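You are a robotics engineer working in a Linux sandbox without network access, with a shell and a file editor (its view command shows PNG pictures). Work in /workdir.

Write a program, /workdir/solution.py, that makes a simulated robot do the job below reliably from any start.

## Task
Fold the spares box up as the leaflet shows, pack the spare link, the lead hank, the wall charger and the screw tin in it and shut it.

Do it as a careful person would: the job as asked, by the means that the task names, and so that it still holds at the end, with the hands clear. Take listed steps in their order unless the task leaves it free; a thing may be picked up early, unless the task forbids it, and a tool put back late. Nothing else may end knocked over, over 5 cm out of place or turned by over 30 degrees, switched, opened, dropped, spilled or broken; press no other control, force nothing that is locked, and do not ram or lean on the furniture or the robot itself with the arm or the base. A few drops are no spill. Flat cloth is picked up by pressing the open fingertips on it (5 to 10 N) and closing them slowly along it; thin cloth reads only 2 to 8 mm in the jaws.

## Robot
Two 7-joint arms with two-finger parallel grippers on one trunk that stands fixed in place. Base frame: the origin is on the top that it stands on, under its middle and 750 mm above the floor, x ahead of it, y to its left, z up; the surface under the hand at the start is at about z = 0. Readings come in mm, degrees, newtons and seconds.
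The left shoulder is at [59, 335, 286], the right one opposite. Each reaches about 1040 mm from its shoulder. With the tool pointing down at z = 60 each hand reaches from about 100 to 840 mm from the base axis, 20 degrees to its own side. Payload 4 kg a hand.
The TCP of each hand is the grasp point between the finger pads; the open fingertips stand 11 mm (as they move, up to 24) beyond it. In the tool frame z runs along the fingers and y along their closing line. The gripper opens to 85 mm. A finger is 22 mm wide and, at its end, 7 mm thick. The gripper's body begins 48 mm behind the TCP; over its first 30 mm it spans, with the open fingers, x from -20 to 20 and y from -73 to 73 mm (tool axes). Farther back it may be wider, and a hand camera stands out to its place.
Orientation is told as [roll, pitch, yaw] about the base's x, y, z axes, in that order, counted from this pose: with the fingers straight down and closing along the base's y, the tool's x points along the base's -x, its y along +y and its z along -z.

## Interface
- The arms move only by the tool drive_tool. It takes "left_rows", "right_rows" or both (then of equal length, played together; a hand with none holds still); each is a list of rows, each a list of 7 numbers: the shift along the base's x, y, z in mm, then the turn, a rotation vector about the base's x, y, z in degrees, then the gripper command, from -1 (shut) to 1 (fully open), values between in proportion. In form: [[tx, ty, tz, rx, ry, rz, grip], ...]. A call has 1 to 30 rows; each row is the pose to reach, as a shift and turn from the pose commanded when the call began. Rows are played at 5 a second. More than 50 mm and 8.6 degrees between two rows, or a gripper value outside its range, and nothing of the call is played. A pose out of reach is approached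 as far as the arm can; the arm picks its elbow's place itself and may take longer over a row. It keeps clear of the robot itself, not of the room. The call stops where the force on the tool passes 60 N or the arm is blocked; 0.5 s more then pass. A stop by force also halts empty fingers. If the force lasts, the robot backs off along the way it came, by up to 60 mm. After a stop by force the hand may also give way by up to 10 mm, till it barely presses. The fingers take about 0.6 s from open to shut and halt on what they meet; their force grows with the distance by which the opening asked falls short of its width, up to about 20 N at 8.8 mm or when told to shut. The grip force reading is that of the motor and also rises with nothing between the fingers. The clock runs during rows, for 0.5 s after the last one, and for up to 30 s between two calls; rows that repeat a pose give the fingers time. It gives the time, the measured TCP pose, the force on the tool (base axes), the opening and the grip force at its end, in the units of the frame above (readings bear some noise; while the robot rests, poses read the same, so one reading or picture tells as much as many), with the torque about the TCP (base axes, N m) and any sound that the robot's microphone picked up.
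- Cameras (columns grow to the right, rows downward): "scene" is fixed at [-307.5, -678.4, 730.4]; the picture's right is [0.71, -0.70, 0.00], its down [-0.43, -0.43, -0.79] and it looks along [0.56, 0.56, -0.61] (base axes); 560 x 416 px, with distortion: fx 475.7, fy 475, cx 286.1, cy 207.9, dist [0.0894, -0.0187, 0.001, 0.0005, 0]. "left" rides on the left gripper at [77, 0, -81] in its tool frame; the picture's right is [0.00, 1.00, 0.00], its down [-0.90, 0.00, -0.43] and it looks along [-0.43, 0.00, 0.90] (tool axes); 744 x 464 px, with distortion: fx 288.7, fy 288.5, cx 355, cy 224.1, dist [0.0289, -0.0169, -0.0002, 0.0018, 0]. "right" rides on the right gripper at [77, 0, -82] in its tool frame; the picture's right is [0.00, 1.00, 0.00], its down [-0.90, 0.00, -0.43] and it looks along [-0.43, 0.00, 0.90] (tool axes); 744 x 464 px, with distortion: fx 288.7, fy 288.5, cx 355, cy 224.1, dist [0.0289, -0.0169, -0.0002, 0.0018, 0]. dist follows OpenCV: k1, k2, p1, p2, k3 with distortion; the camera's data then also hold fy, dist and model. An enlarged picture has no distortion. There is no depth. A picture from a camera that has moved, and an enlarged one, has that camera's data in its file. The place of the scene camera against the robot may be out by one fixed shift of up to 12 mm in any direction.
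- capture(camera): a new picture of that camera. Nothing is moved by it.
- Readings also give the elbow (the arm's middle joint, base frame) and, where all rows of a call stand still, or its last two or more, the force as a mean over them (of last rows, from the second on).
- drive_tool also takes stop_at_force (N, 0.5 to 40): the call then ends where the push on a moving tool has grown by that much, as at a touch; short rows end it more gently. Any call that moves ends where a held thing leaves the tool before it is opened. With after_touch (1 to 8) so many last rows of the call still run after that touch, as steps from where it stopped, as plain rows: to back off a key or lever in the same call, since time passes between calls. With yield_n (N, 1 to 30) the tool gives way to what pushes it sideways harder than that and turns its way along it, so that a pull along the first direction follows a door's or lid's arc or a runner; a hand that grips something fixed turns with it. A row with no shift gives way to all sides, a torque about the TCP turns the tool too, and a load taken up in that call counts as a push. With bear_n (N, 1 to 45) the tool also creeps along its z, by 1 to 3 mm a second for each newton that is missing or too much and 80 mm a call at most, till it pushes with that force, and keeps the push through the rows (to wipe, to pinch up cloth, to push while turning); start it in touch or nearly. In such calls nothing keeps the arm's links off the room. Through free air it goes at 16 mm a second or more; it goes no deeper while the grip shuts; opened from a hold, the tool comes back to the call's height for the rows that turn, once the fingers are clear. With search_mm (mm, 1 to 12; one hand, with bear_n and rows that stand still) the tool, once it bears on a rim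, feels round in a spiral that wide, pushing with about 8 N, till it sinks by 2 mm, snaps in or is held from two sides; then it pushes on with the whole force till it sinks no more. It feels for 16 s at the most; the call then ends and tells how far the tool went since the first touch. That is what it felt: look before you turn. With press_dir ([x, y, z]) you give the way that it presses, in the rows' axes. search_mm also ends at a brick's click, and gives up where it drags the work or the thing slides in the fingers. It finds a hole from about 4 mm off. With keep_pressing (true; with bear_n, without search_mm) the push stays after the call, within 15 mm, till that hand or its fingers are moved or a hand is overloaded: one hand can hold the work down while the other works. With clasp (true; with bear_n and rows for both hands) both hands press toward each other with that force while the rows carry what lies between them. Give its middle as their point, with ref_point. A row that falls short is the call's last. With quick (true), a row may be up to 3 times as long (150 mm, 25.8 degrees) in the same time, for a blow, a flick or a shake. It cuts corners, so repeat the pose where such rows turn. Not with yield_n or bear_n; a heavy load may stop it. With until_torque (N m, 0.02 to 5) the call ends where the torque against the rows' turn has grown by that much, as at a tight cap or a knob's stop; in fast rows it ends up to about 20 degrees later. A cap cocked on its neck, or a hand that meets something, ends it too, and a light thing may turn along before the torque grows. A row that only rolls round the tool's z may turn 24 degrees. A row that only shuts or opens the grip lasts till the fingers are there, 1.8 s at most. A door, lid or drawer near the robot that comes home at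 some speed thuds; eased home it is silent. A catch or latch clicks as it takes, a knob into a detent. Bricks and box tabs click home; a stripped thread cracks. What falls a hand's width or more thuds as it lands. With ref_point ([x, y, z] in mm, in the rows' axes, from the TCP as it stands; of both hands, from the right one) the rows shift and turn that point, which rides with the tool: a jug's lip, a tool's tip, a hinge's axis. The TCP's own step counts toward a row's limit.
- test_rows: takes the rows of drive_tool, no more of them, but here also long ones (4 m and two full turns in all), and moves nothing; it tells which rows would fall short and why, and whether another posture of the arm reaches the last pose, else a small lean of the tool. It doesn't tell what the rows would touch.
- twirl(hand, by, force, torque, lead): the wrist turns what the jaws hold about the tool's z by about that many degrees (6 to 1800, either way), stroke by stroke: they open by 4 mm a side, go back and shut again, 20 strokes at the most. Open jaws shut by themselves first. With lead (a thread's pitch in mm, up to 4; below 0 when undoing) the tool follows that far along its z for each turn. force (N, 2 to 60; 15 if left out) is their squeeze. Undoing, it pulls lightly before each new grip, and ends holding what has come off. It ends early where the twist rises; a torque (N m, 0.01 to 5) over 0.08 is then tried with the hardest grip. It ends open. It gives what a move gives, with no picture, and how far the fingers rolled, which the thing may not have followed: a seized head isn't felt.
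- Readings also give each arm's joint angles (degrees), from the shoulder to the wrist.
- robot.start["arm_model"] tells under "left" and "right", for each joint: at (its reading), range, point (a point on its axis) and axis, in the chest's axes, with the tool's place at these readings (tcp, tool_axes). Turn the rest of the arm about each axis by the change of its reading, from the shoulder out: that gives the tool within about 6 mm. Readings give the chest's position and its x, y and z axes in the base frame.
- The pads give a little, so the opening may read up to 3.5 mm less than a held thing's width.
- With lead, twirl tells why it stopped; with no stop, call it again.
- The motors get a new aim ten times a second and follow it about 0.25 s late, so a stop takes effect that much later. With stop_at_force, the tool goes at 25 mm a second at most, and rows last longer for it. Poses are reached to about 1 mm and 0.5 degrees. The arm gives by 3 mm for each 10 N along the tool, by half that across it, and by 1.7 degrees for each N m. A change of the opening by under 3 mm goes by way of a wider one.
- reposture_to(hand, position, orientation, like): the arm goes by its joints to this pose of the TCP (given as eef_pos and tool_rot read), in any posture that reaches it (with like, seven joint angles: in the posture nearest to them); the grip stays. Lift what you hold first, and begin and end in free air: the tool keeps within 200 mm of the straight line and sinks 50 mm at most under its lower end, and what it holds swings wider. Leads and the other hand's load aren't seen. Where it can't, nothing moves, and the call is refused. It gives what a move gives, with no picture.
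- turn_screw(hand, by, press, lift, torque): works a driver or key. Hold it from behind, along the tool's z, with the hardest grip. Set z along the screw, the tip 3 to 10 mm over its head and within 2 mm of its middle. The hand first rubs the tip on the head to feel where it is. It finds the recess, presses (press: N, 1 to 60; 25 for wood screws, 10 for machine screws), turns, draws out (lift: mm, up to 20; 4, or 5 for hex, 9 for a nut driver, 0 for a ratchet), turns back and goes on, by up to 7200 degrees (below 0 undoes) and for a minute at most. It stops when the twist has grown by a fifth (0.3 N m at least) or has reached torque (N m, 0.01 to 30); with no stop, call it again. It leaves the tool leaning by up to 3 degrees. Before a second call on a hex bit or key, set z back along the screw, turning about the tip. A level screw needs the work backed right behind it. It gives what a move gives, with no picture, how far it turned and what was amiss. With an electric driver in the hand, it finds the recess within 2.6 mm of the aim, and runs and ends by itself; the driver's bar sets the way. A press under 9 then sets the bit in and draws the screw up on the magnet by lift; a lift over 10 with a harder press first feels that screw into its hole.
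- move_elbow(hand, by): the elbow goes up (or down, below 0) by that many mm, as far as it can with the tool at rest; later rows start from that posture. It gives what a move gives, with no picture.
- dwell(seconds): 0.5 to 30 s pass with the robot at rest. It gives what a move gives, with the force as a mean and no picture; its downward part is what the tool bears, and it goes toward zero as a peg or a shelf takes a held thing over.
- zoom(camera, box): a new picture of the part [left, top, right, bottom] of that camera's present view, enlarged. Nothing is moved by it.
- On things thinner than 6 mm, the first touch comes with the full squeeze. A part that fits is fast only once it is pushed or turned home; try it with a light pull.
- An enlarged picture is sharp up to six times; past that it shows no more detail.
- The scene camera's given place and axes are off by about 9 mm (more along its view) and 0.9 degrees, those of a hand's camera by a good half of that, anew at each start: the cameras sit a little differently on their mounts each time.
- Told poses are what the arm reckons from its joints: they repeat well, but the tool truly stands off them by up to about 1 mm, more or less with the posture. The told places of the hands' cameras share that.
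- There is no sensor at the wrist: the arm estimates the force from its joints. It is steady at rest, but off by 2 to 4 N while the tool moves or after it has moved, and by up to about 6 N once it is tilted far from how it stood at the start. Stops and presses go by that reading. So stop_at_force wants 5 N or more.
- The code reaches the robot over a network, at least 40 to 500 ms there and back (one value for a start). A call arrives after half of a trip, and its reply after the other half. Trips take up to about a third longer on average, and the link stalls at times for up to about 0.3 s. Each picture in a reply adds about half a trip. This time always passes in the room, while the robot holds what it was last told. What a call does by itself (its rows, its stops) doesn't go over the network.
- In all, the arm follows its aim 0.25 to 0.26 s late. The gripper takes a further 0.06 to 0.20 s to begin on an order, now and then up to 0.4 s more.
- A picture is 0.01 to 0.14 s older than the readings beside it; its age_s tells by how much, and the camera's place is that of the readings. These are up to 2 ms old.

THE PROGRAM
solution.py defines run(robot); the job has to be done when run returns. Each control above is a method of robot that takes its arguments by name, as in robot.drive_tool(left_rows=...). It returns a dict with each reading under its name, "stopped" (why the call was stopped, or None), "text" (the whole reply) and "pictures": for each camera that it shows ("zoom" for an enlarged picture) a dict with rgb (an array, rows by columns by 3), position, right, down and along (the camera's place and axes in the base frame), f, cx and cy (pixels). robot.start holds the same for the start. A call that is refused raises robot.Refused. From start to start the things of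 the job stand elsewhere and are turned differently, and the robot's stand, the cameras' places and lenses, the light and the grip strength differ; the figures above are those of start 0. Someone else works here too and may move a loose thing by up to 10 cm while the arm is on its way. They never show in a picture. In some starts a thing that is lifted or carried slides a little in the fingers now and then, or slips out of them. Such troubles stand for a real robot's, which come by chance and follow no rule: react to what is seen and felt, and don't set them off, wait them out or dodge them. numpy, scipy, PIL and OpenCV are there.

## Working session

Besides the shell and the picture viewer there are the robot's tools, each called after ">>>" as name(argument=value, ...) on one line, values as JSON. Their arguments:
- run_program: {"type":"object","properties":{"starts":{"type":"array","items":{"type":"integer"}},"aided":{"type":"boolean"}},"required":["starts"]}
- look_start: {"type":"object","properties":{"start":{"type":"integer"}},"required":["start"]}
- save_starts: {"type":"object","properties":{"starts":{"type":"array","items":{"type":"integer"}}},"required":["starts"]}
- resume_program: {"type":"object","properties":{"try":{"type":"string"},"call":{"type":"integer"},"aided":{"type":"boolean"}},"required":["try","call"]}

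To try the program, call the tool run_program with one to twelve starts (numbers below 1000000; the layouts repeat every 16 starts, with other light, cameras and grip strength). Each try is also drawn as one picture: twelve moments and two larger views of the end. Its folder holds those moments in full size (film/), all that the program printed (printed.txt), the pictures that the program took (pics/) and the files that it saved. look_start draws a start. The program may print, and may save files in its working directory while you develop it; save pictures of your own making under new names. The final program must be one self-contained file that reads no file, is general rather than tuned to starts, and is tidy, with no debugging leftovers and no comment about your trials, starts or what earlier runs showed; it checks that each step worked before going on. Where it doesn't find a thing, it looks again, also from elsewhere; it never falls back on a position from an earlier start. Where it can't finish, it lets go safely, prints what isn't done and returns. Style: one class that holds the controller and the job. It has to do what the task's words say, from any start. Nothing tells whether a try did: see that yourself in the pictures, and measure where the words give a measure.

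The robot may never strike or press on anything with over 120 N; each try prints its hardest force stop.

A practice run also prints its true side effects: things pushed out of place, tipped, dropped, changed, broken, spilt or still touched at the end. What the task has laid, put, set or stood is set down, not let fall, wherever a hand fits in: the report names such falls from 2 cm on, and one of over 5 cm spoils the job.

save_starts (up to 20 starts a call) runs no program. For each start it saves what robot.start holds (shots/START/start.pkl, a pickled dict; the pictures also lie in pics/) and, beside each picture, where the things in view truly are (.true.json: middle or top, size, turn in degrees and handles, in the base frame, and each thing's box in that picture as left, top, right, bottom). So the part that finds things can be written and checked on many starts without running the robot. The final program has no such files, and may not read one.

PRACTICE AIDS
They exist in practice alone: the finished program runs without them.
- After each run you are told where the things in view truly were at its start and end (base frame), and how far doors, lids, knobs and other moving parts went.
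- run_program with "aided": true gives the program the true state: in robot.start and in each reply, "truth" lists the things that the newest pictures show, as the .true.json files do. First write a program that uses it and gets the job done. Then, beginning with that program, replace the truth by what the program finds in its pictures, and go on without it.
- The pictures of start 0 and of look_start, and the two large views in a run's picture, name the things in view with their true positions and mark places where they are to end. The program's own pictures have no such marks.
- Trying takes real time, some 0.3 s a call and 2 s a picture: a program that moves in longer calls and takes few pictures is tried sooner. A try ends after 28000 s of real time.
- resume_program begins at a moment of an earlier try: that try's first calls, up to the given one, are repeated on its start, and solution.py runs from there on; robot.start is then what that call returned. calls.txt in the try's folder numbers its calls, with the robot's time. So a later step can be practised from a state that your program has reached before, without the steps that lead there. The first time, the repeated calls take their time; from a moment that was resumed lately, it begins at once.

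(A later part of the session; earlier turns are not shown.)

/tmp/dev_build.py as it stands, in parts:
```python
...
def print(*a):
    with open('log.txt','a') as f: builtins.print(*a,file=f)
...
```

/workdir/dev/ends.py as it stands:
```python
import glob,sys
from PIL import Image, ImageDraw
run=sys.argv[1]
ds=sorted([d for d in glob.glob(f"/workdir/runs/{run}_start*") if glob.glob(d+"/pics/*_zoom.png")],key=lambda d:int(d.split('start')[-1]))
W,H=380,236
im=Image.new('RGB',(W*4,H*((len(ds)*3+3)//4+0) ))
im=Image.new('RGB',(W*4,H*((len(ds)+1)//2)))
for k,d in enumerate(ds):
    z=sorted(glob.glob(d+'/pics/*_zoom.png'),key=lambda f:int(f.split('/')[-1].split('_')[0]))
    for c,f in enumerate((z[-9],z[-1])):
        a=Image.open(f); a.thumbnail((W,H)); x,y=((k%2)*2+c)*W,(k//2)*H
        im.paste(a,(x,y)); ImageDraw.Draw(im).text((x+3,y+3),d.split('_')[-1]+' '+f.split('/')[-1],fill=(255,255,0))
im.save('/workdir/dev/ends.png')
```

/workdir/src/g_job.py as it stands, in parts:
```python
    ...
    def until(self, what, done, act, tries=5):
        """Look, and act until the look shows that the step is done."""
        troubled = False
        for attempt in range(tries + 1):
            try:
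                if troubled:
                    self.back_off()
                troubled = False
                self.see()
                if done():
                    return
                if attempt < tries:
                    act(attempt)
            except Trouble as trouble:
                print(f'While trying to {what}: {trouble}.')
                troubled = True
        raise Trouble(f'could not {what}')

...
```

```bash
cd /workdir; grep -E "slow|quick|slid" runs/099_start132/log.txt | cut -c1-150; cp src_bak12/final_v3.py solution.py
```

```text
0 quick off [-0.7 -0.8] F [-3.4, 5.3, 31.8] [3.6, 1.9, 1.0] box [202.4  31.3  -1.5]
1 slow off [ 0.9 -1.6] F [-3.6, 5.0, 35.4] [2.8, 1.2, 0.3] box [199.6  30.7  -2.7]
2 quick off [0.3 0.9] F [-3.3, 3.7, 36.9] [3.6, 0.6, 0.2] box [197.9  30.2  -3.5]
3 slow TROUBLE off [-0.9 -1.8] stopped in row 3 (left hand): the force on the tool passed its limit at 60 N (the readings are from after the stop); th
4 quick off [-0.7  0.6] F [-13.4, 11.0, 39.6] [1.9, 0.6, 1.6] box [195.6  29.   -5.1]
5 slow off [ 0.2 -1.4] F [-14.0, 9.1, 39.5] [1.9, 0.5, -0.3] box [195.6  28.8  -5.1]
6 quick off [-0.2  0.7] F [-6.3, 9.3, 36.4] [2.2, 0.1, 0.5] box [197.1  26.   -6. ]
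7 slow off [-0.2  0.5] F [-7.6, 7.7, 38.3] [3.3, 0.6, 0.9] box [197.1  26.   -6. ]
8 quick off [1.4 0.7] F [-6.1, 9.1, 38.1] [3.7, 0.4, 1.0] box [196.8  25.7  -6.3]
9 slow off [-0.3 -1.3] F [-7.4, 7.9, 38.9] [2.5, 0.5, -0.3] box [196.5  25.2  -6.3]
10 quick off [-0.5  0. ] F [-6.6, 7.8, 37.9] [3.1, 0.9, 0.8] box [197.   24.9  -6.5]
11 slow off [1.2 1.1] F [-7.0, 8.7, 38.0] [2.4, 1.2, 0.5] box [196.3  24.3  -6.8]
12 quick off [-0.5  1.7] F [-5.2, 7.3, 37.4] [2.5, 1.4, 0.6] box [196.8  24.   -6.8]
13 slow off [-0.1  0.8] F [-6.0, 8.1, 37.9] [2.4, 1.1, 0.5] box [196.3  23.6  -7.4]
14 quick off [-1.2 -1.6] F [-7.6, 5.9, 37.2] [1.6, 0.3, 0.6] box [196.3  23.3  -7.5]
15 slow off [-0.9  1.5] F [-3.9, 7.0, 37.6] [2.6, 1.9, 1.0] box [196.3  23.1  -7.5]
16 quick off [0.5 1.4] F [-5.4, 6.4, 37.4] [1.6, 0.9, 0.5] box [196.3  23.1  -7.5]
17 slow off [ 0.4 -0.4] F [-8.7, 6.9, 37.3] [2.2, -0.2, 0.6] box [196.   23.   -7.7]
18 quick off [0.  0.4] F [-6.0, 4.7, 35.7] [2.6, 0.4, 0.7] box [196.   22.7  -7.8]
19 slow off [ 1.1 -0.2] F [-5.0, 4.5, 36.7] [2.4, 0.8, 0.3] box [196.   22.3  -7.7]
20 quick off [1.2 0.5] F [-6.0, 5.5, 38.7] [1.9, 1.3, 0.2] box [196.   22.5  -7.8]
21 slow off [ 1. -0.] F [-5.5, 5.8, 36.2] [2.8, 1.4, 1.4] box [196.   22.3  -7.7]
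22 quick off [ 0.6 -0.6] F [-6.0, 4.8, 37.7] [2.8, 0.8, 0.7] box [196.2  22.2  -8. ]
23 slow off [ 0.1 -1.1] F [-6.0, 7.9, 39.5] [2.1, 1.2, -0.2] box [196.2  21.9  -8. ]
24 quick off [-1.2 -1.8] F [-7.1, 7.2, 37.2] [2.1, 1.2, 1.3] box [196.   21.7  -7.8]
25 slow off [ 0.6 -0.2] F [-5.8, 4.5, 38.4] [2.5, -0.7, 0.9] box [196.   21.6  -8.3]
26 quick off [1.2 1.3] F [-5.1, 4.0, 38.2] [1.9, -0.4, 1.1] box [196.2  21.7  -8. ]
27 slow off [-0.3  1.9] F [-3.3, 5.4, 37.0] [2.7, 0.5, 1.1] box [196.   21.6  -8.3]
28 quick off [0.3 1.1] F [-5.4, 5.3, 37.8] [2.7, 0.5, 1.2] box [195.7  21.4  -8.1]
29 slow off [-0.3 -1.2] F [-7.8, 6.6, 37.8] [2.8, 0.3, 0.1] box [195.   21.3  -8.3]
30 quick off [-1.  -1.3] F [-7.0, 7.1, 37.8] [2.5, 0.2, 0.0] box [195.2  21.3  -8.6]
31 slow off [ 0.3 -1.5] F [-5.0, 5.9, 38.2] [2.1, 0.7, 0.8] box [194.9  20.9  -8.9]
32 quick off [-1.4  1.3] F [-2.3, 4.2, 35.7] [1.7, 0.1, 0.8] box [194.9  20.7  -8.9]
33 slow off [-1.2 -0.2] F [-5.0, 4.7, 37.2] [2.6, 0.3, 0.4] box [194.9  20.7  -8.9]
34 quick off [-0.   0.5] F [-6.8, 5.6, 37.4] [2.8, -0.2, -0.3] box [194.9  20.7  -8.9]
35 slow off [0.  1.7] F [-5.1, 6.6, 38.7] [3.3, 0.2, 0.4] box [193.7  20.6  -9.2]
36 quick off [0.8 0.3] F [-6.3, 6.6, 38.4] [2.6, 0.9, 1.2] box [193.7  20.3  -9.2]
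37 slow off [0.4 0. ] F [-6.2, 6.7, 36.9] [3.0, 0.6, 0.1] box [193.9  20.   -9.5]
38 quick off [ 1.4 -1.1] F [-5.1, 7.0, 38.0] [3.1, 0.2, 0.7] box [193.9  20.   -9.5]
39 slow off [0.6 0.2] F [-6.3, 6.7, 39.7] [3.2, 1.6, -0.5] box [193.9  20.   -9.5]
40 quick off [-1.4 -0.8] F [-5.8, 5.7, 37.3] [2.0, 1.1, 0.0] box [193.9  20.   -9.5]
41 slow off [1.3 1.1] F [-4.6, 4.2, 37.7] [2.3, 0.4, 0.2] box [193.9  20.   -9.5]
42 quick off [-1.5 -0.8] F [-6.5, 6.0, 37.0] [2.8, 0.5, 0.1] box [194.2  20.1  -9.3]
43 slow off [-1.5  1.3] F [-5.3, 5.6, 38.0] [3.1, 0.2, 1.3] box [193.9  20.   -9.5]
44 quick off [-1.2 -1.8] F [-7.2, 5.2, 36.2] [3.0, 0.8, 0.2] box [193.9  20.   -9.5]
45 slow off [ 1.4 -0.2] F [-5.7, 5.7, 38.4] [2.0, 0.4, 1.1] box [193.9  20.   -9.5]
46 quick off [-0.5 -1.8] F [-5.6, 5.6, 37.1] [2.3, -0.3, -0.2] box [193.9  19.7  -9.5]
47 slow off [-0.3 -0.5] F [-6.7, 5.8, 37.7] [2.4, 0.0, 0.9] box [193.9  19.7  -9.5]
48 quick off [ 0.1 -2. ] F [-7.6, 6.2, 37.3] [2.7, 0.6, 1.2] box [193.9  19.7  -9.5]
49 slow off [-1.1 -1.2] F [-4.4, 6.2, 38.0] [3.2, 0.4, 0.6] box [194.7  19.6  -9.2]
50 quick off [-0.2 -0.8] F [-7.0, 5.0, 37.0] [2.9, 0.1, 1.3] box [194.4  19.3  -9.2]
51 slow off [ 0.3 -0.9] F [-4.6, 3.5, 36.6] [3.0, 0.3, 0.6] box [194.7  19.3  -9.2]
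52 quick TROUBLE off [1.2 1.8] stopped in row 1 (left hand): the force on the tool passed its limit at 60 N (the readings are from after the stop); th
53 slow off [-1.3 -1.2] F [-6.1, 4.1, 37.2] [2.4, 0.4, 1.3] box [194.2  19.3  -9.5]
54 quick off [0.2 1.1] F [-4.4, 2.6, 39.7] [3.0, -0.7, 0.4] box [194.9  19.   -9.5]
55 slow off [-1.3 -1.3] F [-6.1, 4.2, 36.7] [1.9, 1.4, 1.3] box [194.9  19.3  -9.5]
56 quick off [-0.1  0.7] F [-3.1, 2.7, 36.8] [3.6, 0.3, 0.3] box [194.9  19.3  -9.5]
57 slow off [1.2 1.5] F [-1.2, 2.9, 37.0] [2.0, 0.6, 0.9] box [194.9  19.   -9.5]
58 quick off [ 0.9 -1.8] F [-5.8, 5.5, 38.4] [1.9, 0.4, -0.4] box [194.2  19.3  -9.5]
59 slow off [1.4 0.5] F [-3.3, 4.5, 39.0] [2.0, 0.6, 0.0] box [194.9  19.3  -9.5]
60 quick off [-1.2 -1. ] F [-4.5, 4.7, 37.8] [2.7, 1.2, 0.4] box [194.9  19.3  -9.5]
61 slow off [ 0.4 -0.5] F [-5.6, 4.6, 38.1] [3.4, 0.0, 0.0] box [194.9  19.3  -9.5]
62 quick off [-0.2  1.2] F [-3.0, 2.7, 36.5] [2.3, 0.1, 0.6] box [194.9  19.   -9.5]
63 slow off [1.  0.2] F [-4.2, 4.5, 38.3] [2.6, 0.7, 0.7] box [195.2  19.3  -9.2]
64 quick off [ 0.9 -0.4] F [-4.2, 4.9, 38.2] [3.5, 1.0, 0.3] box [194.9  19.5  -9.4]
65 slow off [1.4 0.4] F [-3.9, 5.2, 37.2] [3.8, 1.2, 1.3] box [194.9  19.5  -9.4]
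66 quick off [ 1.4 -1.8] F [-3.9, 4.0, 37.6] [2.6, 1.7, 0.9] box [195.4  19.6  -9.2]
67 slow off [1.1 0.2] F [-2.4, 4.0, 37.7] [3.3, 0.4, 1.4] box [195.2  19.3  -9.2]
68 quick off [ 0.6 -1.2] F [-5.1, 5.1, 39.2] [3.2, 0.8, 0.4] box [194.9  19.3  -9.5]
69 slow off [ 0.1 -0.8] F [-5.5, 5.1, 37.3] [2.6, 0.7, -0.4] box [195.2  19.6  -9.2]
70 quick off [-1.2 -2. ] F [-5.3, 4.8, 38.3] [4.1, 1.3, 1.0] box [195.4  19.6  -9.2]
71 slow off [1.2 0.7] F [-2.4, 4.7, 37.4] [3.7, 1.0, 1.0] box [195.2  19.3  -9.2]
```

```bash
cd /workdir/src; python3 - <<'E'
s=open('g_job.py').read()
a="""            except Trouble as trouble:
                print(f'While trying to {what}: {trouble}.')"""
b="""            except (Trouble, self.robot.Refused) as trouble:
                print(f'While trying to {what}: {trouble}.')"""
assert s.count(a)==1; s=s.replace(a,b)
a="""        except Trouble as trouble:
            print(f'Giving up:"""
b="""        except Exception as trouble:      # whatever has gone wrong, the hands must not stay in the work
            print(f'Giving up:"""
assert s.count(a)==1; s=s.replace(a,b)
open('g_job.py','w').write(s)
E
cat [a-y]_*.py > ../solution.py; cd ..; diff src_bak12/final_v3.py solution.py; python3 -c "import solution"; cp solution.py src_bak12/final_v4.py
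```

```text
1579c1579
<             except Trouble as trouble:
---
>             except (Trouble, self.robot.Refused) as trouble:
1671c1671
<         except Trouble as trouble:
---
>         except Exception as trouble:      # whatever has gone wrong, the hands must not stay in the work
```

>>> run_program(starts=[205,207,210,211,218,222,200,201])

```text
start 205: the program ran to its end; ended at 1318 s after 553 calls; force stops 1, the hardest at 60 N; side effects: none; picture: runs/100_start205/film.png
truly, at the start (base frame, mm): spares box middle [190.0, -43.0, 2.0], turned -70.0 degrees; spare link middle [65.0, 154.0, 8.0], turned 12.0 degrees; spares box inside top [192.0, -43.0, 3.0], turned -70.0 degrees; lead hank middle [247.0, 180.0, 11.0], turned 1.0 degrees; wall charger middle [-1.0, -185.0, 11.0], turned -109.0 degrees; screw tin middle [169.0, -275.0, 9.0], turned -112.0 degrees; box leaflet middle [318.0, -416.0, 133.0], turned -92.0 degrees; spares box lid middle [347.0, 13.0, 2.0], turned to -0.0 degrees (shut 90.0, open 0.0); spares box lid flap middle [418.0, 39.0, 2.0], turned to 0.0 degrees (shut 90.0, open 0.0); spares box left lid wing middle [313.0, 114.0, 2.0], turned to 0.0 degrees (shut 90.0, open 0.0); spares box right back ear middle [310.0, -123.0, 2.0], turned to 0.0 degrees (shut 90.0, open 0.0); spares box back wall middle [271.0, -14.0, 2.0], turned to -0.0 degrees (shut 90.0, open 0.0); spares box right lid wing middle [385.0, -86.0, 2.0], turned to 0.0 degrees (shut 90.0, open 0.0); spares box left back ear middle [231.0, 94.0, 2.0], turned to 0.0 degrees (shut 90.0, open 0.0); spares box right side middle [230.0, -152.0, 2.0], turned to 0.0 degrees (shut 90.0, open 0.0); spares box left side middle [151.0, 65.0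, 2.0], turned to 0.0 degrees (shut 90.0, open 0.0)
truly, at the end (base frame, mm): spares box middle [197.0, 38.0, 2.0], turned -89.0 degrees; spares box inside top [199.0, 38.0, 3.0], turned -89.0 degrees; spares box left lid wing middle [198.0, 130.0, 25.0], turned to 86.9 degrees (shut 90.0, open 0.0); spares box left side middle [196.0, 134.0, 21.0], turned to 89.2 degrees (shut 90.0, open 0.0); spares box lid middle [202.0, 38.0, 39.0], turned to 89.8 degrees (shut 90.0, open 0.0); spares box right lid wing middle [201.0, -55.0, 25.0], turned to 86.7 degrees (shut 90.0, open 0.0); spares box right side middle [199.0, -59.0, 21.0], turned to 88.8 degrees (shut 90.0, open 0.0); spares box wall top middle [133.0, 36.0, 40.0], turned to 90.9 degrees (shut 90.0, open 0.0); spares box right front ear middle [126.0, -82.0, 20.0], turned to -66.4 degrees (shut 90.0, open 0.0); spares box back wall middle [263.0, 39.0, 21.0], turned to 90.7 degrees (shut 90.0, open 0.0); spares box right back ear middle [262.0, -37.0, 21.0], turned to 90.0 degrees (shut 90.0, open 0.0); spares box lid flap middle [141.0, 37.0, 24.0], turned to 90.5 degrees (shut 90.0, open 0.0); box leaflet middle [318.0, -416.0, 133.0], turned -92.0 degrees; spares box inner wall middle [137.0, 37.0, 21.0], turned to 88.0 degrees (shut 90.0, open 0.0); spares box front wall middle [130.0, 36.0, 21.0], turned to 89.1 degrees (shut 90.0, open 0.0)
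truly, parts that move: spares box lid turns from 90 (shut) to 0 (open) degrees: -0 at the start, -0.6 to 89.8 on the way, 89.8 at the end; spares box lid flap turns from 90 (shut) to 0 (open) degrees: 0 at the start, 0 to 172 on the way, 90.5 at the end; spares box left lid wing turns from 90 (shut) to 0 (open) degrees: 0 at the start, 0 to 99.9 on the way, 86.9 at the end; spares box right back ear turns from 90 (shut) to 0 (open) degrees: 0 at the start, -77.9 to 172 on the way, 90 at the end; spares box back wall turns from 90 (shut) to 0 (open) degrees: -0 at the start, -0.3 to 90.7 on the way, 90.7 at the end; spares box right lid wing turns from 90 (shut) to 0 (open) degrees: 0 at the start, 0 to 89.5 on the way, 86.7 at the end; spares box left back ear turns from 90 (shut) to 0 (open) degrees: 0 at the start, -74.3 to 172 on the way, 90.1 at the end; spares box right side turns from 90 (shut) to 0 (open) degrees: 0 at the start, 0 to 160.6 on the way, 88.8 at the end
While trying to fold the inner wall: stopped in row 2 (right hand): the force on the tool passed its limit at 60 N (the readings are from after the stop); the commanded pose is now the measured one.
The box is folded, packed and shut.

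start 207: the program ran to its end; ended at 1140 s after 513 calls; force stops 0; side effects: none; picture: runs/100_start207/film.png
truly, at the start (base frame, mm): spares box middle [132.0, -29.0, 2.0], turned -94.0 degrees; spare link middle [33.0, 184.0, 8.0], turned -26.0 degrees; spares box inside top [133.0, -29.0, 3.0], turned -94.0 degrees; lead hank middle [203.0, 221.0, 11.0], turned 17.0 degrees; wall charger middle [104.0, -230.0, 11.0], turned -107.0 degrees; screw tin middle [194.0, -264.0, 9.0], turned -56.0 degrees; box leaflet middle [367.0, -401.0, 133.0], turned -91.0 degrees; spares box right lid wing middle [293.0, -146.0, 2.0], turned to 0.0 degrees (shut 90.0, open 0.0); spares box left lid wing middle [307.0, 65.0, 2.0], turned to 0.0 degrees (shut 90.0, open 0.0); spares box lid flap middle [373.0, -46.0, 2.0], turned to 0.0 degrees (shut 90.0, open 0.0); spares box right back ear middle [208.0, -150.0, 2.0], turned to 0.0 degrees (shut 90.0, open 0.0); spares box lid middle [297.0, -41.0, 2.0], turned to -0.0 degrees (shut 90.0, open 0.0); spares box left back ear middle [224.0, 80.0, 2.0], turned to 0.0 degrees (shut 90.0, open 0.0); spares box back wall middle [217.0, -35.0, 2.0], turned to -0.0 degrees (shut 90.0, open 0.0); spares box right side middle [124.0, -145.0, 2.0], turned to 0.0 degrees (shut 90.0, open 0.0)
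truly, at the end (base frame, mm): spares box middle [200.0, 37.0, 2.0], turned -90.0 degrees; spares box inside top [202.0, 37.0, 3.0], turned -90.0 degrees; spares box left lid wing middle [201.0, 130.0, 25.0], turned to 86.9 degrees (shut 90.0, open 0.0); spares box left side middle [199.0, 134.0, 21.0], turned to 89.2 degrees (shut 90.0, open 0.0); spares box lid middle [204.0, 37.0, 39.0], turned to 90.0 degrees (shut 90.0, open 0.0); spares box right lid wing middle [203.0, -56.0, 25.0], turned to 86.8 degrees (shut 90.0, open 0.0); spares box right side middle [201.0, -60.0, 21.0], turned to 89.2 degrees (shut 90.0, open 0.0); spares box wall top middle [136.0, 37.0, 40.0], turned to 91.0 degrees (shut 90.0, open 0.0); spares box back wall middle [266.0, 38.0, 21.0], turned to 90.7 degrees (shut 90.0, open 0.0); spares box lid flap middle [143.0, 37.0, 23.0], turned to 90.3 degrees (shut 90.0, open 0.0); spares box right back ear middle [264.0, -37.0, 21.0], turned to 90.1 degrees (shut 90.0, open 0.0); spares box inner wall middle [140.0, 37.0, 21.0], turned to 87.9 degrees (shut 90.0, open 0.0); spares box right front ear middle [137.0, -37.0, 21.0], turned to 89.5 degrees (shut 90.0, open 0.0); spares box front wall middle [133.0, 37.0, 21.0], turned to 89.2 degrees (shut 90.0, open 0.0); box leaflet middle [367.0, -401.0, 133.0], turned -91.0 degrees
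truly, parts that move: spares box right lid wing turns from 90 (shut) to 0 (open) degrees: 0 at the start, 0 to 91.7 on the way, 86.8 at the end; spares box left lid wing turns from 90 (shut) to 0 (open) degrees: 0 at the start, 0 to 96.5 on the way, 86.9 at the end; spares box lid flap turns from 90 (shut) to 0 (open) degrees: 0 at the start, -0.1 to 172 on the way, 90.3 at the end; spares box right back ear turns from 90 (shut) to 0 (open) degrees: 0 at the start, -78.2 to 172 on the way, 90.1 at the end; spares box lid turns from 90 (shut) to 0 (open) degrees: -0 at the start, -0.2 to 90 on the way, 90 at the end; spares box left back ear turns from 90 (shut) to 0 (open) degrees: 0 at the start, -77.5 to 172 on the way, 90.1 at the end; spares box back wall turns from 90 (shut) to 0 (open) degrees: -0 at the start, -0.9 to 90.7 on the way, 90.7 at the end; spares box right side turns from 90 (shut) to 0 (open) degrees: 0 at the start, 0 to 160.5 on the way, 89.2 at the end
The box is folded, packed and shut.

start 210: the program ran to its end; ended at 1250 s after 498 calls; force stops 0; side effects: none; picture: runs/100_start210/film.png
truly, at the start (base frame, mm): spares box middle [161.0, -3.0, 2.0], turned 91.0 degrees; spare link middle [208.0, -196.0, 8.0], turned 178.0 degrees; spares box inside top [159.0, -3.0, 3.0], turned 91.0 degrees; lead hank middle [42.0, -208.0, 11.0], turned 150.0 degrees; wall charger middle [270.0, 207.0, 11.0], turned 126.0 degrees; screw tin middle [88.0, 246.0, 9.0], turned 84.0 degrees; spares box left front ear middle [249.0, -117.0, 2.0], turned to 0.0 degrees (shut 90.0, open 0.0); spares box inner wall middle [291.0, -1.0, 2.0], turned to 0.0 degrees (shut 90.0, open 0.0); spares box wall top middle [269.0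, -2.0, 2.0], turned to -0.0 degrees (shut 90.0, open 0.0); spares box front wall middle [247.0, -2.0, 2.0], turned to -0.0 degrees (shut 90.0, open 0.0); spares box right front ear middle [246.0, 113.0, 2.0], turned to 0.0 degrees (shut 90.0, open 0.0); spares box left side middle [162.0, -119.0, 2.0], turned to 0.0 degrees (shut 90.0, open 0.0); spares box right side middle [160.0, 113.0, 2.0], turned to 0.0 degrees (shut 90.0, open 0.0)
truly, at the end (base frame, mm): spares box middle [209.0, 37.0, 2.0], turned -89.0 degrees; spares box inside top [211.0, 37.0, 3.0], turned -89.0 degrees; spares box left lid wing middle [209.0, 129.0, 25.0], turned to 87.0 degrees (shut 90.0, open 0.0); spares box left side middle [207.0, 133.0, 21.0], turned to 89.6 degrees (shut 90.0, open 0.0); spares box lid middle [213.0, 37.0, 39.0], turned to 90.0 degrees (shut 90.0, open 0.0); spares box right lid wing middle [213.0, -56.0, 25.0], turned to 87.0 degrees (shut 90.0, open 0.0); spares box right side middle [211.0, -60.0, 21.0], turned to 89.6 degrees (shut 90.0, open 0.0); spares box wall top middle [145.0, 35.0, 39.0], turned to 92.1 degrees (shut 90.0, open 0.0); spares box lid flap middle [152.0, 35.0, 23.0], turned to 90.4 degrees (shut 90.0, open 0.0); spares box right front ear middle [147.0, -38.0, 21.0], turned to 89.5 degrees (shut 90.0, open 0.0); spares box back wall middle [275.0, 38.0, 21.0], turned to 90.7 degrees (shut 90.0, open 0.0); spares box right back ear middle [274.0, -37.0, 21.0], turned to 90.1 degrees (shut 90.0, open 0.0); spares box inner wall middle [149.0, 35.0, 21.0], turned to 86.9 degrees (shut 90.0, open 0.0); spares box front wall middle [142.0, 35.0, 21.0], turned to 89.2 degrees (shut 90.0, open 0.0)
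truly, parts that move: spares box left front ear turns from 90 (shut) to 0 (open) degrees: 0 at the start, -72.3 to 163.1 on the way, 89.5 at the end; spares box inner wall turns from 90 (shut) to 0 (open) degrees: 0 at the start, 0 to 153.5 on the way, 86.9 at the end; spares box wall top turns from 90 (shut) to 0 (open) degrees: -0 at the start, -0 to 94.8 on the way, 92.1 at the end; spares box front wall turns from 90 (shut) to 0 (open) degrees: -0 at the start, -0.3 to 90.8 on the way, 89.2 at the end; spares box right front ear turns from 90 (shut) to 0 (open) degrees: 0 at the start, -74.6 to 164 on the way, 89.5 at the end; spares box left side turns from 90 (shut) to 0 (open) degrees: 0 at the start, 0 to 159.9 on the way, 89.6 at the end; spares box right side turns from 90 (shut) to 0 (open) degrees: 0 at the start, 0 to 160.4 on the way, 89.6 at the end; spares box right back ear turns from 90 (shut) to 0 (open) degrees: 0 at the start, -74.6 to 169.9 on the way, 90.1 at the end
The box is folded, packed and shut.

start 211: the program ran to its end; ended at 1311 s after 524 calls; force stops 0; side effects: none; picture: runs/100_start211/film.png
truly, at the start (base frame, mm): spares box middle [166.0, -21.0, 2.0], turned 86.0 degrees; spare link middle [236.0, -241.0, 8.0], turned 164.0 degrees; spares box inside top [165.0, -21.0, 3.0], turned 86.0 degrees; lead hank middle [43.0, -214.0, 11.0], turned 146.0 degrees; wall charger middle [152.0, 163.0, 11.0], turned 111.0 degrees; screw tin middle [73.0, 227.0, 9.0], turned 84.0 degrees; spares box right front ear middle [262.0, 87.0, 2.0], turned to 0.0 degrees (shut 90.0, open 0.0); spares box inner wall middle [296.0, -31.0, 2.0], turned to 0.0 degrees (shut 90.0, open 0.0); spares box wall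 top middle [274.0, -30.0, 2.0], turned to -0.0 degrees (shut 90.0, open 0.0); spares box front wall middle [252.0, -28.0, 2.0], turned to -0.0 degrees (shut 90.0, open 0.0); spares box right side middle [175.0, 94.0, 2.0], turned to 0.0 degrees (shut 90.0, open 0.0); spares box left front ear middle [244.0, -143.0, 2.0], turned to 0.0 degrees (shut 90.0, open 0.0); spares box right back ear middle [91.0, 100.0, 2.0], turned to 0.0 degrees (shut 90.0, open 0.0); spares box left side middle [157.0, -136.0, 2.0], turned to 0.0 degrees (shut 90.0, open 0.0)
truly, at the end (base frame, mm): spares box middle [211.0, 36.0, 2.0], turned -90.0 degrees; spares box inside top [213.0, 36.0, 3.0], turned -90.0 degrees; spares box left lid wing middle [212.0, 128.0, 25.0], turned to 86.8 degrees (shut 90.0, open 0.0); spares box left side middle [210.0, 132.0, 21.0], turned to 89.2 degrees (shut 90.0, open 0.0); spares box lid middle [216.0, 36.0, 39.0], turned to 89.8 degrees (shut 90.0, open 0.0); spares box right lid wing middle [214.0, -57.0, 25.0], turned to 86.8 degrees (shut 90.0, open 0.0); spares box right side middle [212.0, -61.0, 21.0], turned to 89.1 degrees (shut 90.0, open 0.0); spares box wall top middle [147.0, 35.0, 40.0], turned to 90.3 degrees (shut 90.0, open 0.0); spares box lid flap middle [154.0, 35.0, 24.0], turned to 90.5 degrees (shut 90.0, open 0.0); spares box right front ear middle [148.0, -38.0, 21.0], turned to 89.5 degrees (shut 90.0, open 0.0); spares box right back ear middle [275.0, -39.0, 21.0], turned to 90.1 degrees (shut 90.0, open 0.0); spares box inner wall middle [151.0, 35.0, 21.0], turned to 88.7 degrees (shut 90.0, open 0.0); spares box back wall middle [277.0, 36.0, 21.0], turned to 90.7 degrees (shut 90.0, open 0.0); spares box front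 wall middle [144.0, 35.0, 21.0], turned to 89.2 degrees (shut 90.0, open 0.0); box leaflet middle [-113.0, 340.0, 133.0], turned 94.0 degrees
truly, parts that move: spares box right front ear turns from 90 (shut) to 0 (open) degrees: 0 at the start, -73.9 to 160.4 on the way, 89.5 at the end; spares box inner wall turns from 90 (shut) to 0 (open) degrees: 0 at the start, 0 to 148.5 on the way, 88.7 at the end; spares box wall top turns from 90 (shut) to 0 (open) degrees: -0 at the start, -0 to 92.6 on the way, 90.3 at the end; spares box front wall turns from 90 (shut) to 0 (open) degrees: -0 at the start, -0.4 to 90.8 on the way, 89.2 at the end; spares box right side turns from 90 (shut) to 0 (open) degrees: 0 at the start, 0 to 160.2 on the way, 89.1 at the end; spares box left front ear turns from 90 (shut) to 0 (open) degrees: 0 at the start, -63.6 to 161.6 on the way, 89.5 at the end; spares box right back ear turns from 90 (shut) to 0 (open) degrees: 0 at the start, -73.9 to 172 on the way, 90.1 at the end; spares box left side turns from 90 (shut) to 0 (open) degrees: 0 at the start, 0 to 157.3 on the way, 89.2 at the end
The box is folded, packed and shut.

start 218: the program ran to its end; ended at 1725 s after 654 calls; force stops 0; side effects: none; picture: runs/100_start218/film.png
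truly, at the start (base frame, mm): spares box middle [136.0, -2.0, 2.0], turned 92.0 degrees; spare link middle [177.0, -259.0, 8.0], turned -150.0 degrees; spares box inside top [134.0, -2.0, 3.0], turned 92.0 degrees; lead hank middle [41.0, -251.0, 11.0], turned 178.0 degrees; wall charger middle [218.0, 193.0, 11.0], turned 129.0 degrees; screw tin middle [133.0, 185.0, 9.0], turned 99.0 degrees; spares box right front ear middle [219.0, 116.0, 2.0], turned to 0.0 degrees (shut 90.0, open 0.0); spares box inner wall middle [266.0, 2.0, 2.0], turned to 0.0 degrees (shut 90.0, open 0.0); spares box wall top middle [244.0, 1.0, 2.0], turned to -0.0 degrees (shut 90.0, open 0.0); spares box front wall middle [222.0, 0.0, 2.0], turned to -0.0 degrees (shut 90.0, open 0.0); spares box left front ear middle [226.0, -115.0, 2.0], turned to 0.0 degrees (shut 90.0, open 0.0); spares box right side middle [133.0, 113.0, 2.0], turned to 0.0 degrees (shut 90.0, open 0.0)
truly, at the end (base frame, mm): spares box middle [211.0, 38.0, 2.0], turned -90.0 degrees; spares box inside top [213.0, 38.0, 3.0], turned -90.0 degrees; spares box left lid wing middle [212.0, 131.0, 25.0], turned to 86.9 degrees (shut 90.0, open 0.0); spares box left side middle [210.0, 135.0, 21.0], turned to 89.3 degrees (shut 90.0, open 0.0); spares box lid middle [216.0, 38.0, 39.0], turned to 89.8 degrees (shut 90.0, open 0.0); spares box wall top middle [148.0, 38.0, 40.0], turned to 87.2 degrees (shut 90.0, open 0.0); spares box right lid wing middle [214.0, -55.0, 25.0], turned to 86.8 degrees (shut 90.0, open 0.0); spares box right side middle [212.0, -59.0, 21.0], turned to 89.0 degrees (shut 90.0, open 0.0); spares box lid flap middle [155.0, 38.0, 24.0], turned to 90.8 degrees (shut 90.0, open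 0.0); spares box inner wall middle [151.0, 38.0, 21.0], turned to 91.7 degrees (shut 90.0, open 0.0); spares box right front ear middle [148.0, -36.0, 21.0], turned to 89.5 degrees (shut 90.0, open 0.0); spares box back wall middle [278.0, 39.0, 21.0], turned to 90.7 degrees (shut 90.0, open 0.0); spares box front wall middle [144.0, 38.0, 21.0], turned to 89.2 degrees (shut 90.0, open 0.0); spares box right back ear middle [275.0, -36.0, 21.0], turned to 90.1 degrees (shut 90.0, open 0.0)
truly, parts that move: spares box right front ear turns from 90 (shut) to 0 (open) degrees: 0 at the start, -72.7 to 166.2 on the way, 89.5 at the end; spares box inner wall turns from 90 (shut) to 0 (open) degrees: 0 at the start, 0 to 154.8 on the way, 91.7 at the end; spares box wall top turns from 90 (shut) to 0 (open) degrees: -0 at the start, -0 to 89.8 on the way, 87.2 at the end; spares box front wall turns from 90 (shut) to 0 (open) degrees: -0 at the start, -0.3 to 91.1 on the way, 89.2 at the end; spares box left front ear turns from 90 (shut) to 0 (open) degrees: 0 at the start, -78.2 to 164.6 on the way, 89.5 at the end; spares box right side turns from 90 (shut) to 0 (open) degrees: 0 at the start, 0 to 159.9 on the way, 89 at the end; spares box right back ear turns from 90 (shut) to 0 (open) degrees: 0 at the start, -72.6 to 172 on the way, 90.1 at the end; spares box back wall turns from 90 (shut) to 0 (open) degrees: -0 at the start, -2.5 to 90.7 on the way, 90.7 at the end
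While trying to fold the front wall: the inner wall has not rolled over.
While trying to pack the lead hank: the left hand has no free way.
While trying to pack the lead hank: the hand has lost what it held.
While trying to pack the lead hank: the left hand has no free way.
While trying to pack the lead hank: the left hand has no free way.
The box is folded, packed and shut.

start 222: the program ran to its end; ended at 1411 s after 548 calls; force stops 0; side effects: none; picture: runs/100_start222/film.png
truly, at the start (base frame, mm): spares box middle [186.0, -5.0, 2.0], turned 84.0 degrees; spare link middle [175.0, -209.0, 8.0], turned -147.0 degrees; spares box inside top [185.0, -4.0, 3.0], turned 84.0 degrees; lead hank middle [20.0, -185.0, 11.0], turned -179.0 degrees; wall charger middle [170.0, 177.0, 11.0], turned 86.0 degrees; screw tin middle [118.0, 194.0, 9.0], turned 92.0 degrees; spares box right front ear middle [285.0, 101.0, 2.0], turned to 0.0 degrees (shut 90.0, open 0.0); spares box inner wall middle [316.0, -19.0, 2.0], turned to 0.0 degrees (shut 90.0, open 0.0); spares box wall top middle [294.0, -16.0, 2.0], turned to -0.0 degrees (shut 90.0, open 0.0); spares box left front ear middle [260.0, -129.0, 2.0], turned to 0.0 degrees (shut 90.0, open 0.0); spares box front wall middle [272.0, -14.0, 2.0], turned to -0.0 degrees (shut 90.0, open 0.0); spares box right side middle [199.0, 110.0, 2.0], turned to 0.0 degrees (shut 90.0, open 0.0)
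truly, at the end (base frame, mm): spares box middle [211.0, 36.0, 2.0], turned -89.0 degrees; spares box inside top [213.0, 36.0, 3.0], turned -89.0 degrees; spares box left lid wing middle [212.0, 129.0, 25.0], turned to 86.9 degrees (shut 90.0, open 0.0); spares box left side middle [210.0, 133.0, 21.0], turned to 89.4 degrees (shut 90.0, open 0.0); spares box lid middle [216.0, 36.0, 39.0], turned to 89.9 degrees (shut 90.0, open 0.0); spares box right lid wing middle [215.0, -56.0, 25.0], turned to 86.9 degrees (shut 90.0, open 0.0); spares box wall top middle [148.0, 35.0, 39.0], turned to 92.0 degrees (shut 90.0, open 0.0); spares box right side middle [213.0, -60.0, 21.0], turned to 89.5 degrees (shut 90.0, open 0.0); spares box lid flap middle [155.0, 36.0, 23.0], turned to 90.4 degrees (shut 90.0, open 0.0); spares box right front ear middle [149.0, -38.0, 21.0], turned to 89.5 degrees (shut 90.0, open 0.0); spares box inner wall middle [152.0, 36.0, 21.0], turned to 86.9 degrees (shut 90.0, open 0.0); spares box right back ear middle [276.0, -38.0, 21.0], turned to 90.1 degrees (shut 90.0, open 0.0); spares box back wall middle [278.0, 37.0, 21.0], turned to 90.7 degrees (shut 90.0, open 0.0); spares box front wall middle [145.0, 35.0, 21.0], turned to 89.2 degrees (shut 90.0, open 0.0); box leaflet middle [-123.0, 339.0, 133.0], turned 89.0 degrees
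truly, parts that move: spares box right front ear turns from 90 (shut) to 0 (open) degrees: 0 at the start, -78 to 165 on the way, 89.5 at the end; spares box inner wall turns from 90 (shut) to 0 (open) degrees: 0 at the start, 0 to 149.6 on the way, 86.9 at the end; spares box wall top turns from 90 (shut) to 0 (open) degrees: -0 at the start, -0 to 94.1 on the way, 92 at the end; spares box left front ear turns from 90 (shut) to 0 (open) degrees: 0 at the start, -78 to 166.4 on the way, 89.5 at the end; spares box front wall turns from 90 (shut) to 0 (open) degrees: -0 at the start, -0.3 to 90.8 on the way, 89.2 at the end; spares box right side turns from 90 (shut) to 0 (open) degrees: 0 at the start, -0.1 to 160.6 on the way, 89.5 at the end; spares box right back ear turns from 90 (shut) to 0 (open) degrees: 0 at the start, -78 to 172 on the way, 90.1 at the end; spares box right lid wing turns from 90 (shut) to 0 (open) degrees: 0 at the start, 0 to 97.5 on the way, 86.9 at the end
The box is folded, packed and shut.

start 200: the program ran to its end; ended at 1179 s after 523 calls; force stops 0; side effects: none; picture: runs/100_start200/film.png
truly, at the start (base frame, mm): spares box middle [165.0, -33.0, 2.0], turned -81.0 degrees; spare link middle [16.0, 169.0, 8.0], turned 32.0 degrees; spares box inside top [167.0, -33.0, 3.0], turned -81.0 degrees; lead hank middle [164.0, 216.0, 11.0], turned -6.0 degrees; wall charger middle [7.0, -178.0, 11.0], turned -107.0 degrees; screw tin middle [166.0, -264.0, 9.0], turned -126.0 degrees; box leaflet middle [346.0, -382.0, 133.0], turned -80.0 degrees; spares box right back ear middle [267.0, -133.0, 2.0], turned to 0.0 degrees (shut 90.0, open 0.0); spares box right lid wing middle [349.0, -110.0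, 2.0], turned to 0.0 degrees (shut 90.0, open 0.0); spares box right side middle [184.0, -147.0, 2.0], turned to 0.0 degrees (shut 90.0, open 0.0); spares box lid flap middle [404.0, 6.0, 2.0], turned to 0.0 degrees (shut 90.0, open 0.0); spares box left lid wing middle [314.0, 99.0, 2.0], turned to 0.0 degrees (shut 90.0, open 0.0); spares box lid middle [329.0, -6.0, 2.0], turned to -0.0 degrees (shut 90.0, open 0.0); spares box back wall middle [250.0, -19.0, 2.0], turned to -0.0 degrees (shut 90.0, open 0.0); spares box left back ear middle [230.0, 94.0, 2.0], turned to 0.0 degrees (shut 90.0, open 0.0); spares box front wall middle [80.0, -47.0, 2.0], turned to -0.0 degrees (shut 90.0, open 0.0)
truly, at the end (base frame, mm): spares box middle [201.0, 37.0, 2.0], turned -89.0 degrees; spares box inside top [203.0, 37.0, 3.0], turned -89.0 degrees; spares box left lid wing middle [202.0, 130.0, 25.0], turned to 86.9 degrees (shut 90.0, open 0.0); spares box left side middle [200.0, 134.0, 21.0], turned to 89.3 degrees (shut 90.0, open 0.0); spares box lid middle [206.0, 37.0, 39.0], turned to 89.8 degrees (shut 90.0, open 0.0); spares box right lid wing middle [204.0, -56.0, 25.0], turned to 86.9 degrees (shut 90.0, open 0.0); spares box right side middle [202.0, -60.0, 21.0], turned to 89.3 degrees (shut 90.0, open 0.0); spares box wall top middle [138.0, 36.0, 39.0], turned to 92.6 degrees (shut 90.0, open 0.0); box leaflet middle [346.0, -382.0, 133.0], turned -80.0 degrees; spares box lid flap middle [145.0, 36.0, 24.0], turned to 90.5 degrees (shut 90.0, open 0.0); spares box right back ear middle [265.0, -37.0, 21.0], turned to 90.1 degrees (shut 90.0, open 0.0); spares box back wall middle [267.0, 38.0, 21.0], turned to 90.7 degrees (shut 90.0, open 0.0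); spares box inner wall middle [141.0, 36.0, 21.0], turned to 86.3 degrees (shut 90.0, open 0.0); spares box right front ear middle [138.0, -37.0, 21.0], turned to 89.5 degrees (shut 90.0, open 0.0); spares box front wall middle [134.0, 36.0, 21.0], turned to 89.2 degrees (shut 90.0, open 0.0)
truly, parts that move: spares box right back ear turns from 90 (shut) to 0 (open) degrees: 0 at the start, -73.4 to 172 on the way, 90.1 at the end; spares box right lid wing turns from 90 (shut) to 0 (open) degrees: 0 at the start, 0 to 102.6 on the way, 86.9 at the end; spares box right side turns from 90 (shut) to 0 (open) degrees: 0 at the start, 0 to 160.1 on the way, 89.3 at the end; spares box lid flap turns from 90 (shut) to 0 (open) degrees: 0 at the start, 0 to 172 on the way, 90.5 at the end; spares box left lid wing turns from 90 (shut) to 0 (open) degrees: 0 at the start, 0 to 103 on the way, 86.9 at the end; spares box lid turns from 90 (shut) to 0 (open) degrees: -0 at the start, -0.2 to 89.8 on the way, 89.8 at the end; spares box back wall turns from 90 (shut) to 0 (open) degrees: -0 at the start, -1.1 to 90.7 on the way, 90.7 at the end; spares box left back ear turns from 90 (shut) to 0 (open) degrees: 0 at the start, -71.4 to 172 on the way, 90.1 at the end
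The box is folded, packed and shut.

start 201: the program ran to its end; ended at 1449 s after 551 calls; force stops 0; side effects: none; picture: runs/100_start201/film.png
truly, at the start (base frame, mm): spares box middle [200.0, -16.0, 2.0], turned -96.0 degrees; spare link middle [132.0, 222.0, 8.0], turned 3.0 degrees; spares box inside top [201.0, -16.0, 3.0], turned -96.0 degrees; lead hank middle [270.0, 171.0, 11.0], turned -3.0 degrees; wall charger middle [55.0, -198.0, 11.0], turned -120.0 degrees; screw tin middle [130.0, -263.0, 9.0], turned -68.0 degrees; spares box left lid wing middle [379.0, 72.0, 2.0], turned to 0.0 degrees (shut 90.0, open 0.0); box leaflet middle [368.0, -372.0, 133.0], turned -87.0 degrees; spares box left back ear middle [296.0, 90.0, 2.0], turned to 0.0 degrees (shut 90.0, open 0.0); spares box right lid wing middle [357.0, -139.0, 2.0], turned to 0.0 degrees (shut 90.0, open 0.0); spares box lid flap middle [441.0, -41.0, 2.0], turned to 0.0 degrees (shut 90.0, open 0.0); spares box lid middle [365.0, -33.0, 2.0], turned to -0.0 degrees (shut 90.0, open 0.0); spares box right back ear middle [272.0, -140.0, 2.0], turned to 0.0 degrees (shut 90.0, open 0.0); spares box left side middle [212.0, 99.0, 2.0], turned to 0.0 degrees (shut 90.0, open 0.0); spares box back wall middle [285.0, -25.0, 2.0], turned to -0.0 degrees (shut 90.0, open 0.0); spares box right side middle [188.0, -131.0, 2.0], turned to 0.0 degrees (shut 90.0, open 0.0)
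truly, at the end (base frame, mm): spares box middle [200.0, 33.0, 2.0], turned -89.0 degrees; spares box inside top [202.0, 33.0, 3.0], turned -89.0 degrees; spares box left lid wing middle [201.0, 126.0, 25.0], turned to 86.8 degrees (shut 90.0, open 0.0); spares box left side middle [199.0, 130.0, 21.0], turned to 89.1 degrees (shut 90.0, open 0.0); spares box lid middle [204.0, 33.0, 39.0], turned to 90.1 degrees (shut 90.0, open 0.0); spares box right lid wing middle [203.0, -59.0, 25.0], turned to 86.8 degrees (shut 90.0, open 0.0); spares box right side middle [201.0, -63.0, 21.0], turned to 89.1 degrees (shut 90.0, open 0.0); spares box wall top middle [136.0, 33.0, 39.0], turned to 91.5 degrees (shut 90.0, open 0.0); box leaflet middle [368.0, -372.0, 133.0], turned -87.0 degrees; spares box right back ear middle [264.0, -41.0, 21.0], turned to 90.4 degrees (shut 90.0, open 0.0); spares box back wall middle [266.0, 34.0, 21.0], turned to 90.7 degrees (shut 90.0, open 0.0); spares box right front ear middle [137.0, -41.0, 21.0], turned to 89.5 degrees (shut 90.0, open 0.0); spares box lid flap middle [144.0, 33.0, 23.0], turned to 91.3 degrees (shut 90.0, open 0.0); spares box inner wall middle [140.0, 33.0, 21.0], turned to 87.5 degrees (shut 90.0, open 0.0); spares box front wall middle [133.0, 32.0, 21.0], turned to 89.2 degrees (shut 90.0, open 0.0)
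truly, parts that move: spares box left lid wing turns from 90 (shut) to 0 (open) degrees: 0 at the start, 0 to 96.5 on the way, 86.8 at the end; spares box left back ear turns from 90 (shut) to 0 (open) degrees: 0 at the start, -78.1 to 172 on the way, 90.7 at the end; spares box right lid wing turns from 90 (shut) to 0 (open) degrees: 0 at the start, 0 to 90.6 on the way, 86.8 at the end; spares box lid flap turns from 90 (shut) to 0 (open) degrees: 0 at the start, -0.1 to 172 on the way, 91.3 at the end; spares box lid turns from 90 (shut) to 0 (open) degrees: -0 at the start, -0.2 to 90.1 on the way, 90.1 at the end; spares box right back ear turns from 90 (shut) to 0 (open) degrees: 0 at the start, -74.5 to 172 on the way, 90.4 at the end; spares box left side turns from 90 (shut) to 0 (open) degrees: 0 at the start, 0 to 160.7 on the way, 89.1 at the end; spares box back wall turns from 90 (shut) to 0 (open) degrees: -0 at the start, -0.9 to 90.7 on the way, 90.7 at the end
While trying to pack the screw tin: the hand has missed the screw tin.
The box is folded, packed and shut.
```

```bash
cd /workdir; python3 dev/ends.py 100; python3 - <<'E'
import glob
from PIL import Image, ImageDraw
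d='runs/100_start205'
z=sorted(glob.glob(d+'/pics/*_zoom.png'),key=lambda f:int(f.split('/')[-1].split('_')[0]))
print([f.split('/')[-1][:3] for f in z])
z=z[2:34]
W,H,N=260,200,6
im=Image.new('RGB',(W*N,H*((len(z)+N-1)//N)))
for k,f in enumerate(z):
    a=Image.open(f); a.thumbnail((W,H)); im.paste(a,((k%N)*W,(k//N)*H)); ImageDraw.Draw(im).text(((k%N)*W+3,(k//N)*H+3),f.split('/')[-1][:3],fill=(255,0,0))
im.save('dev/seq.png')
E
```

```text
['042', '043', '047', '048', '073', '074', '095', '096', '114', '115', '128', '129', '152', '153', '170', '171', '189', '190', '208', '209', '222', '223', '244', '245', '273', '274', '287', '288', '302', '303', '343', '344', '367', '368', '390', '391', '406', '407', '430', '431', '449', '450', '466', '467', '489', '490', '508', '509', '526', '527', '544', '545', '559', '560', '584', '585', '605', '606']
```

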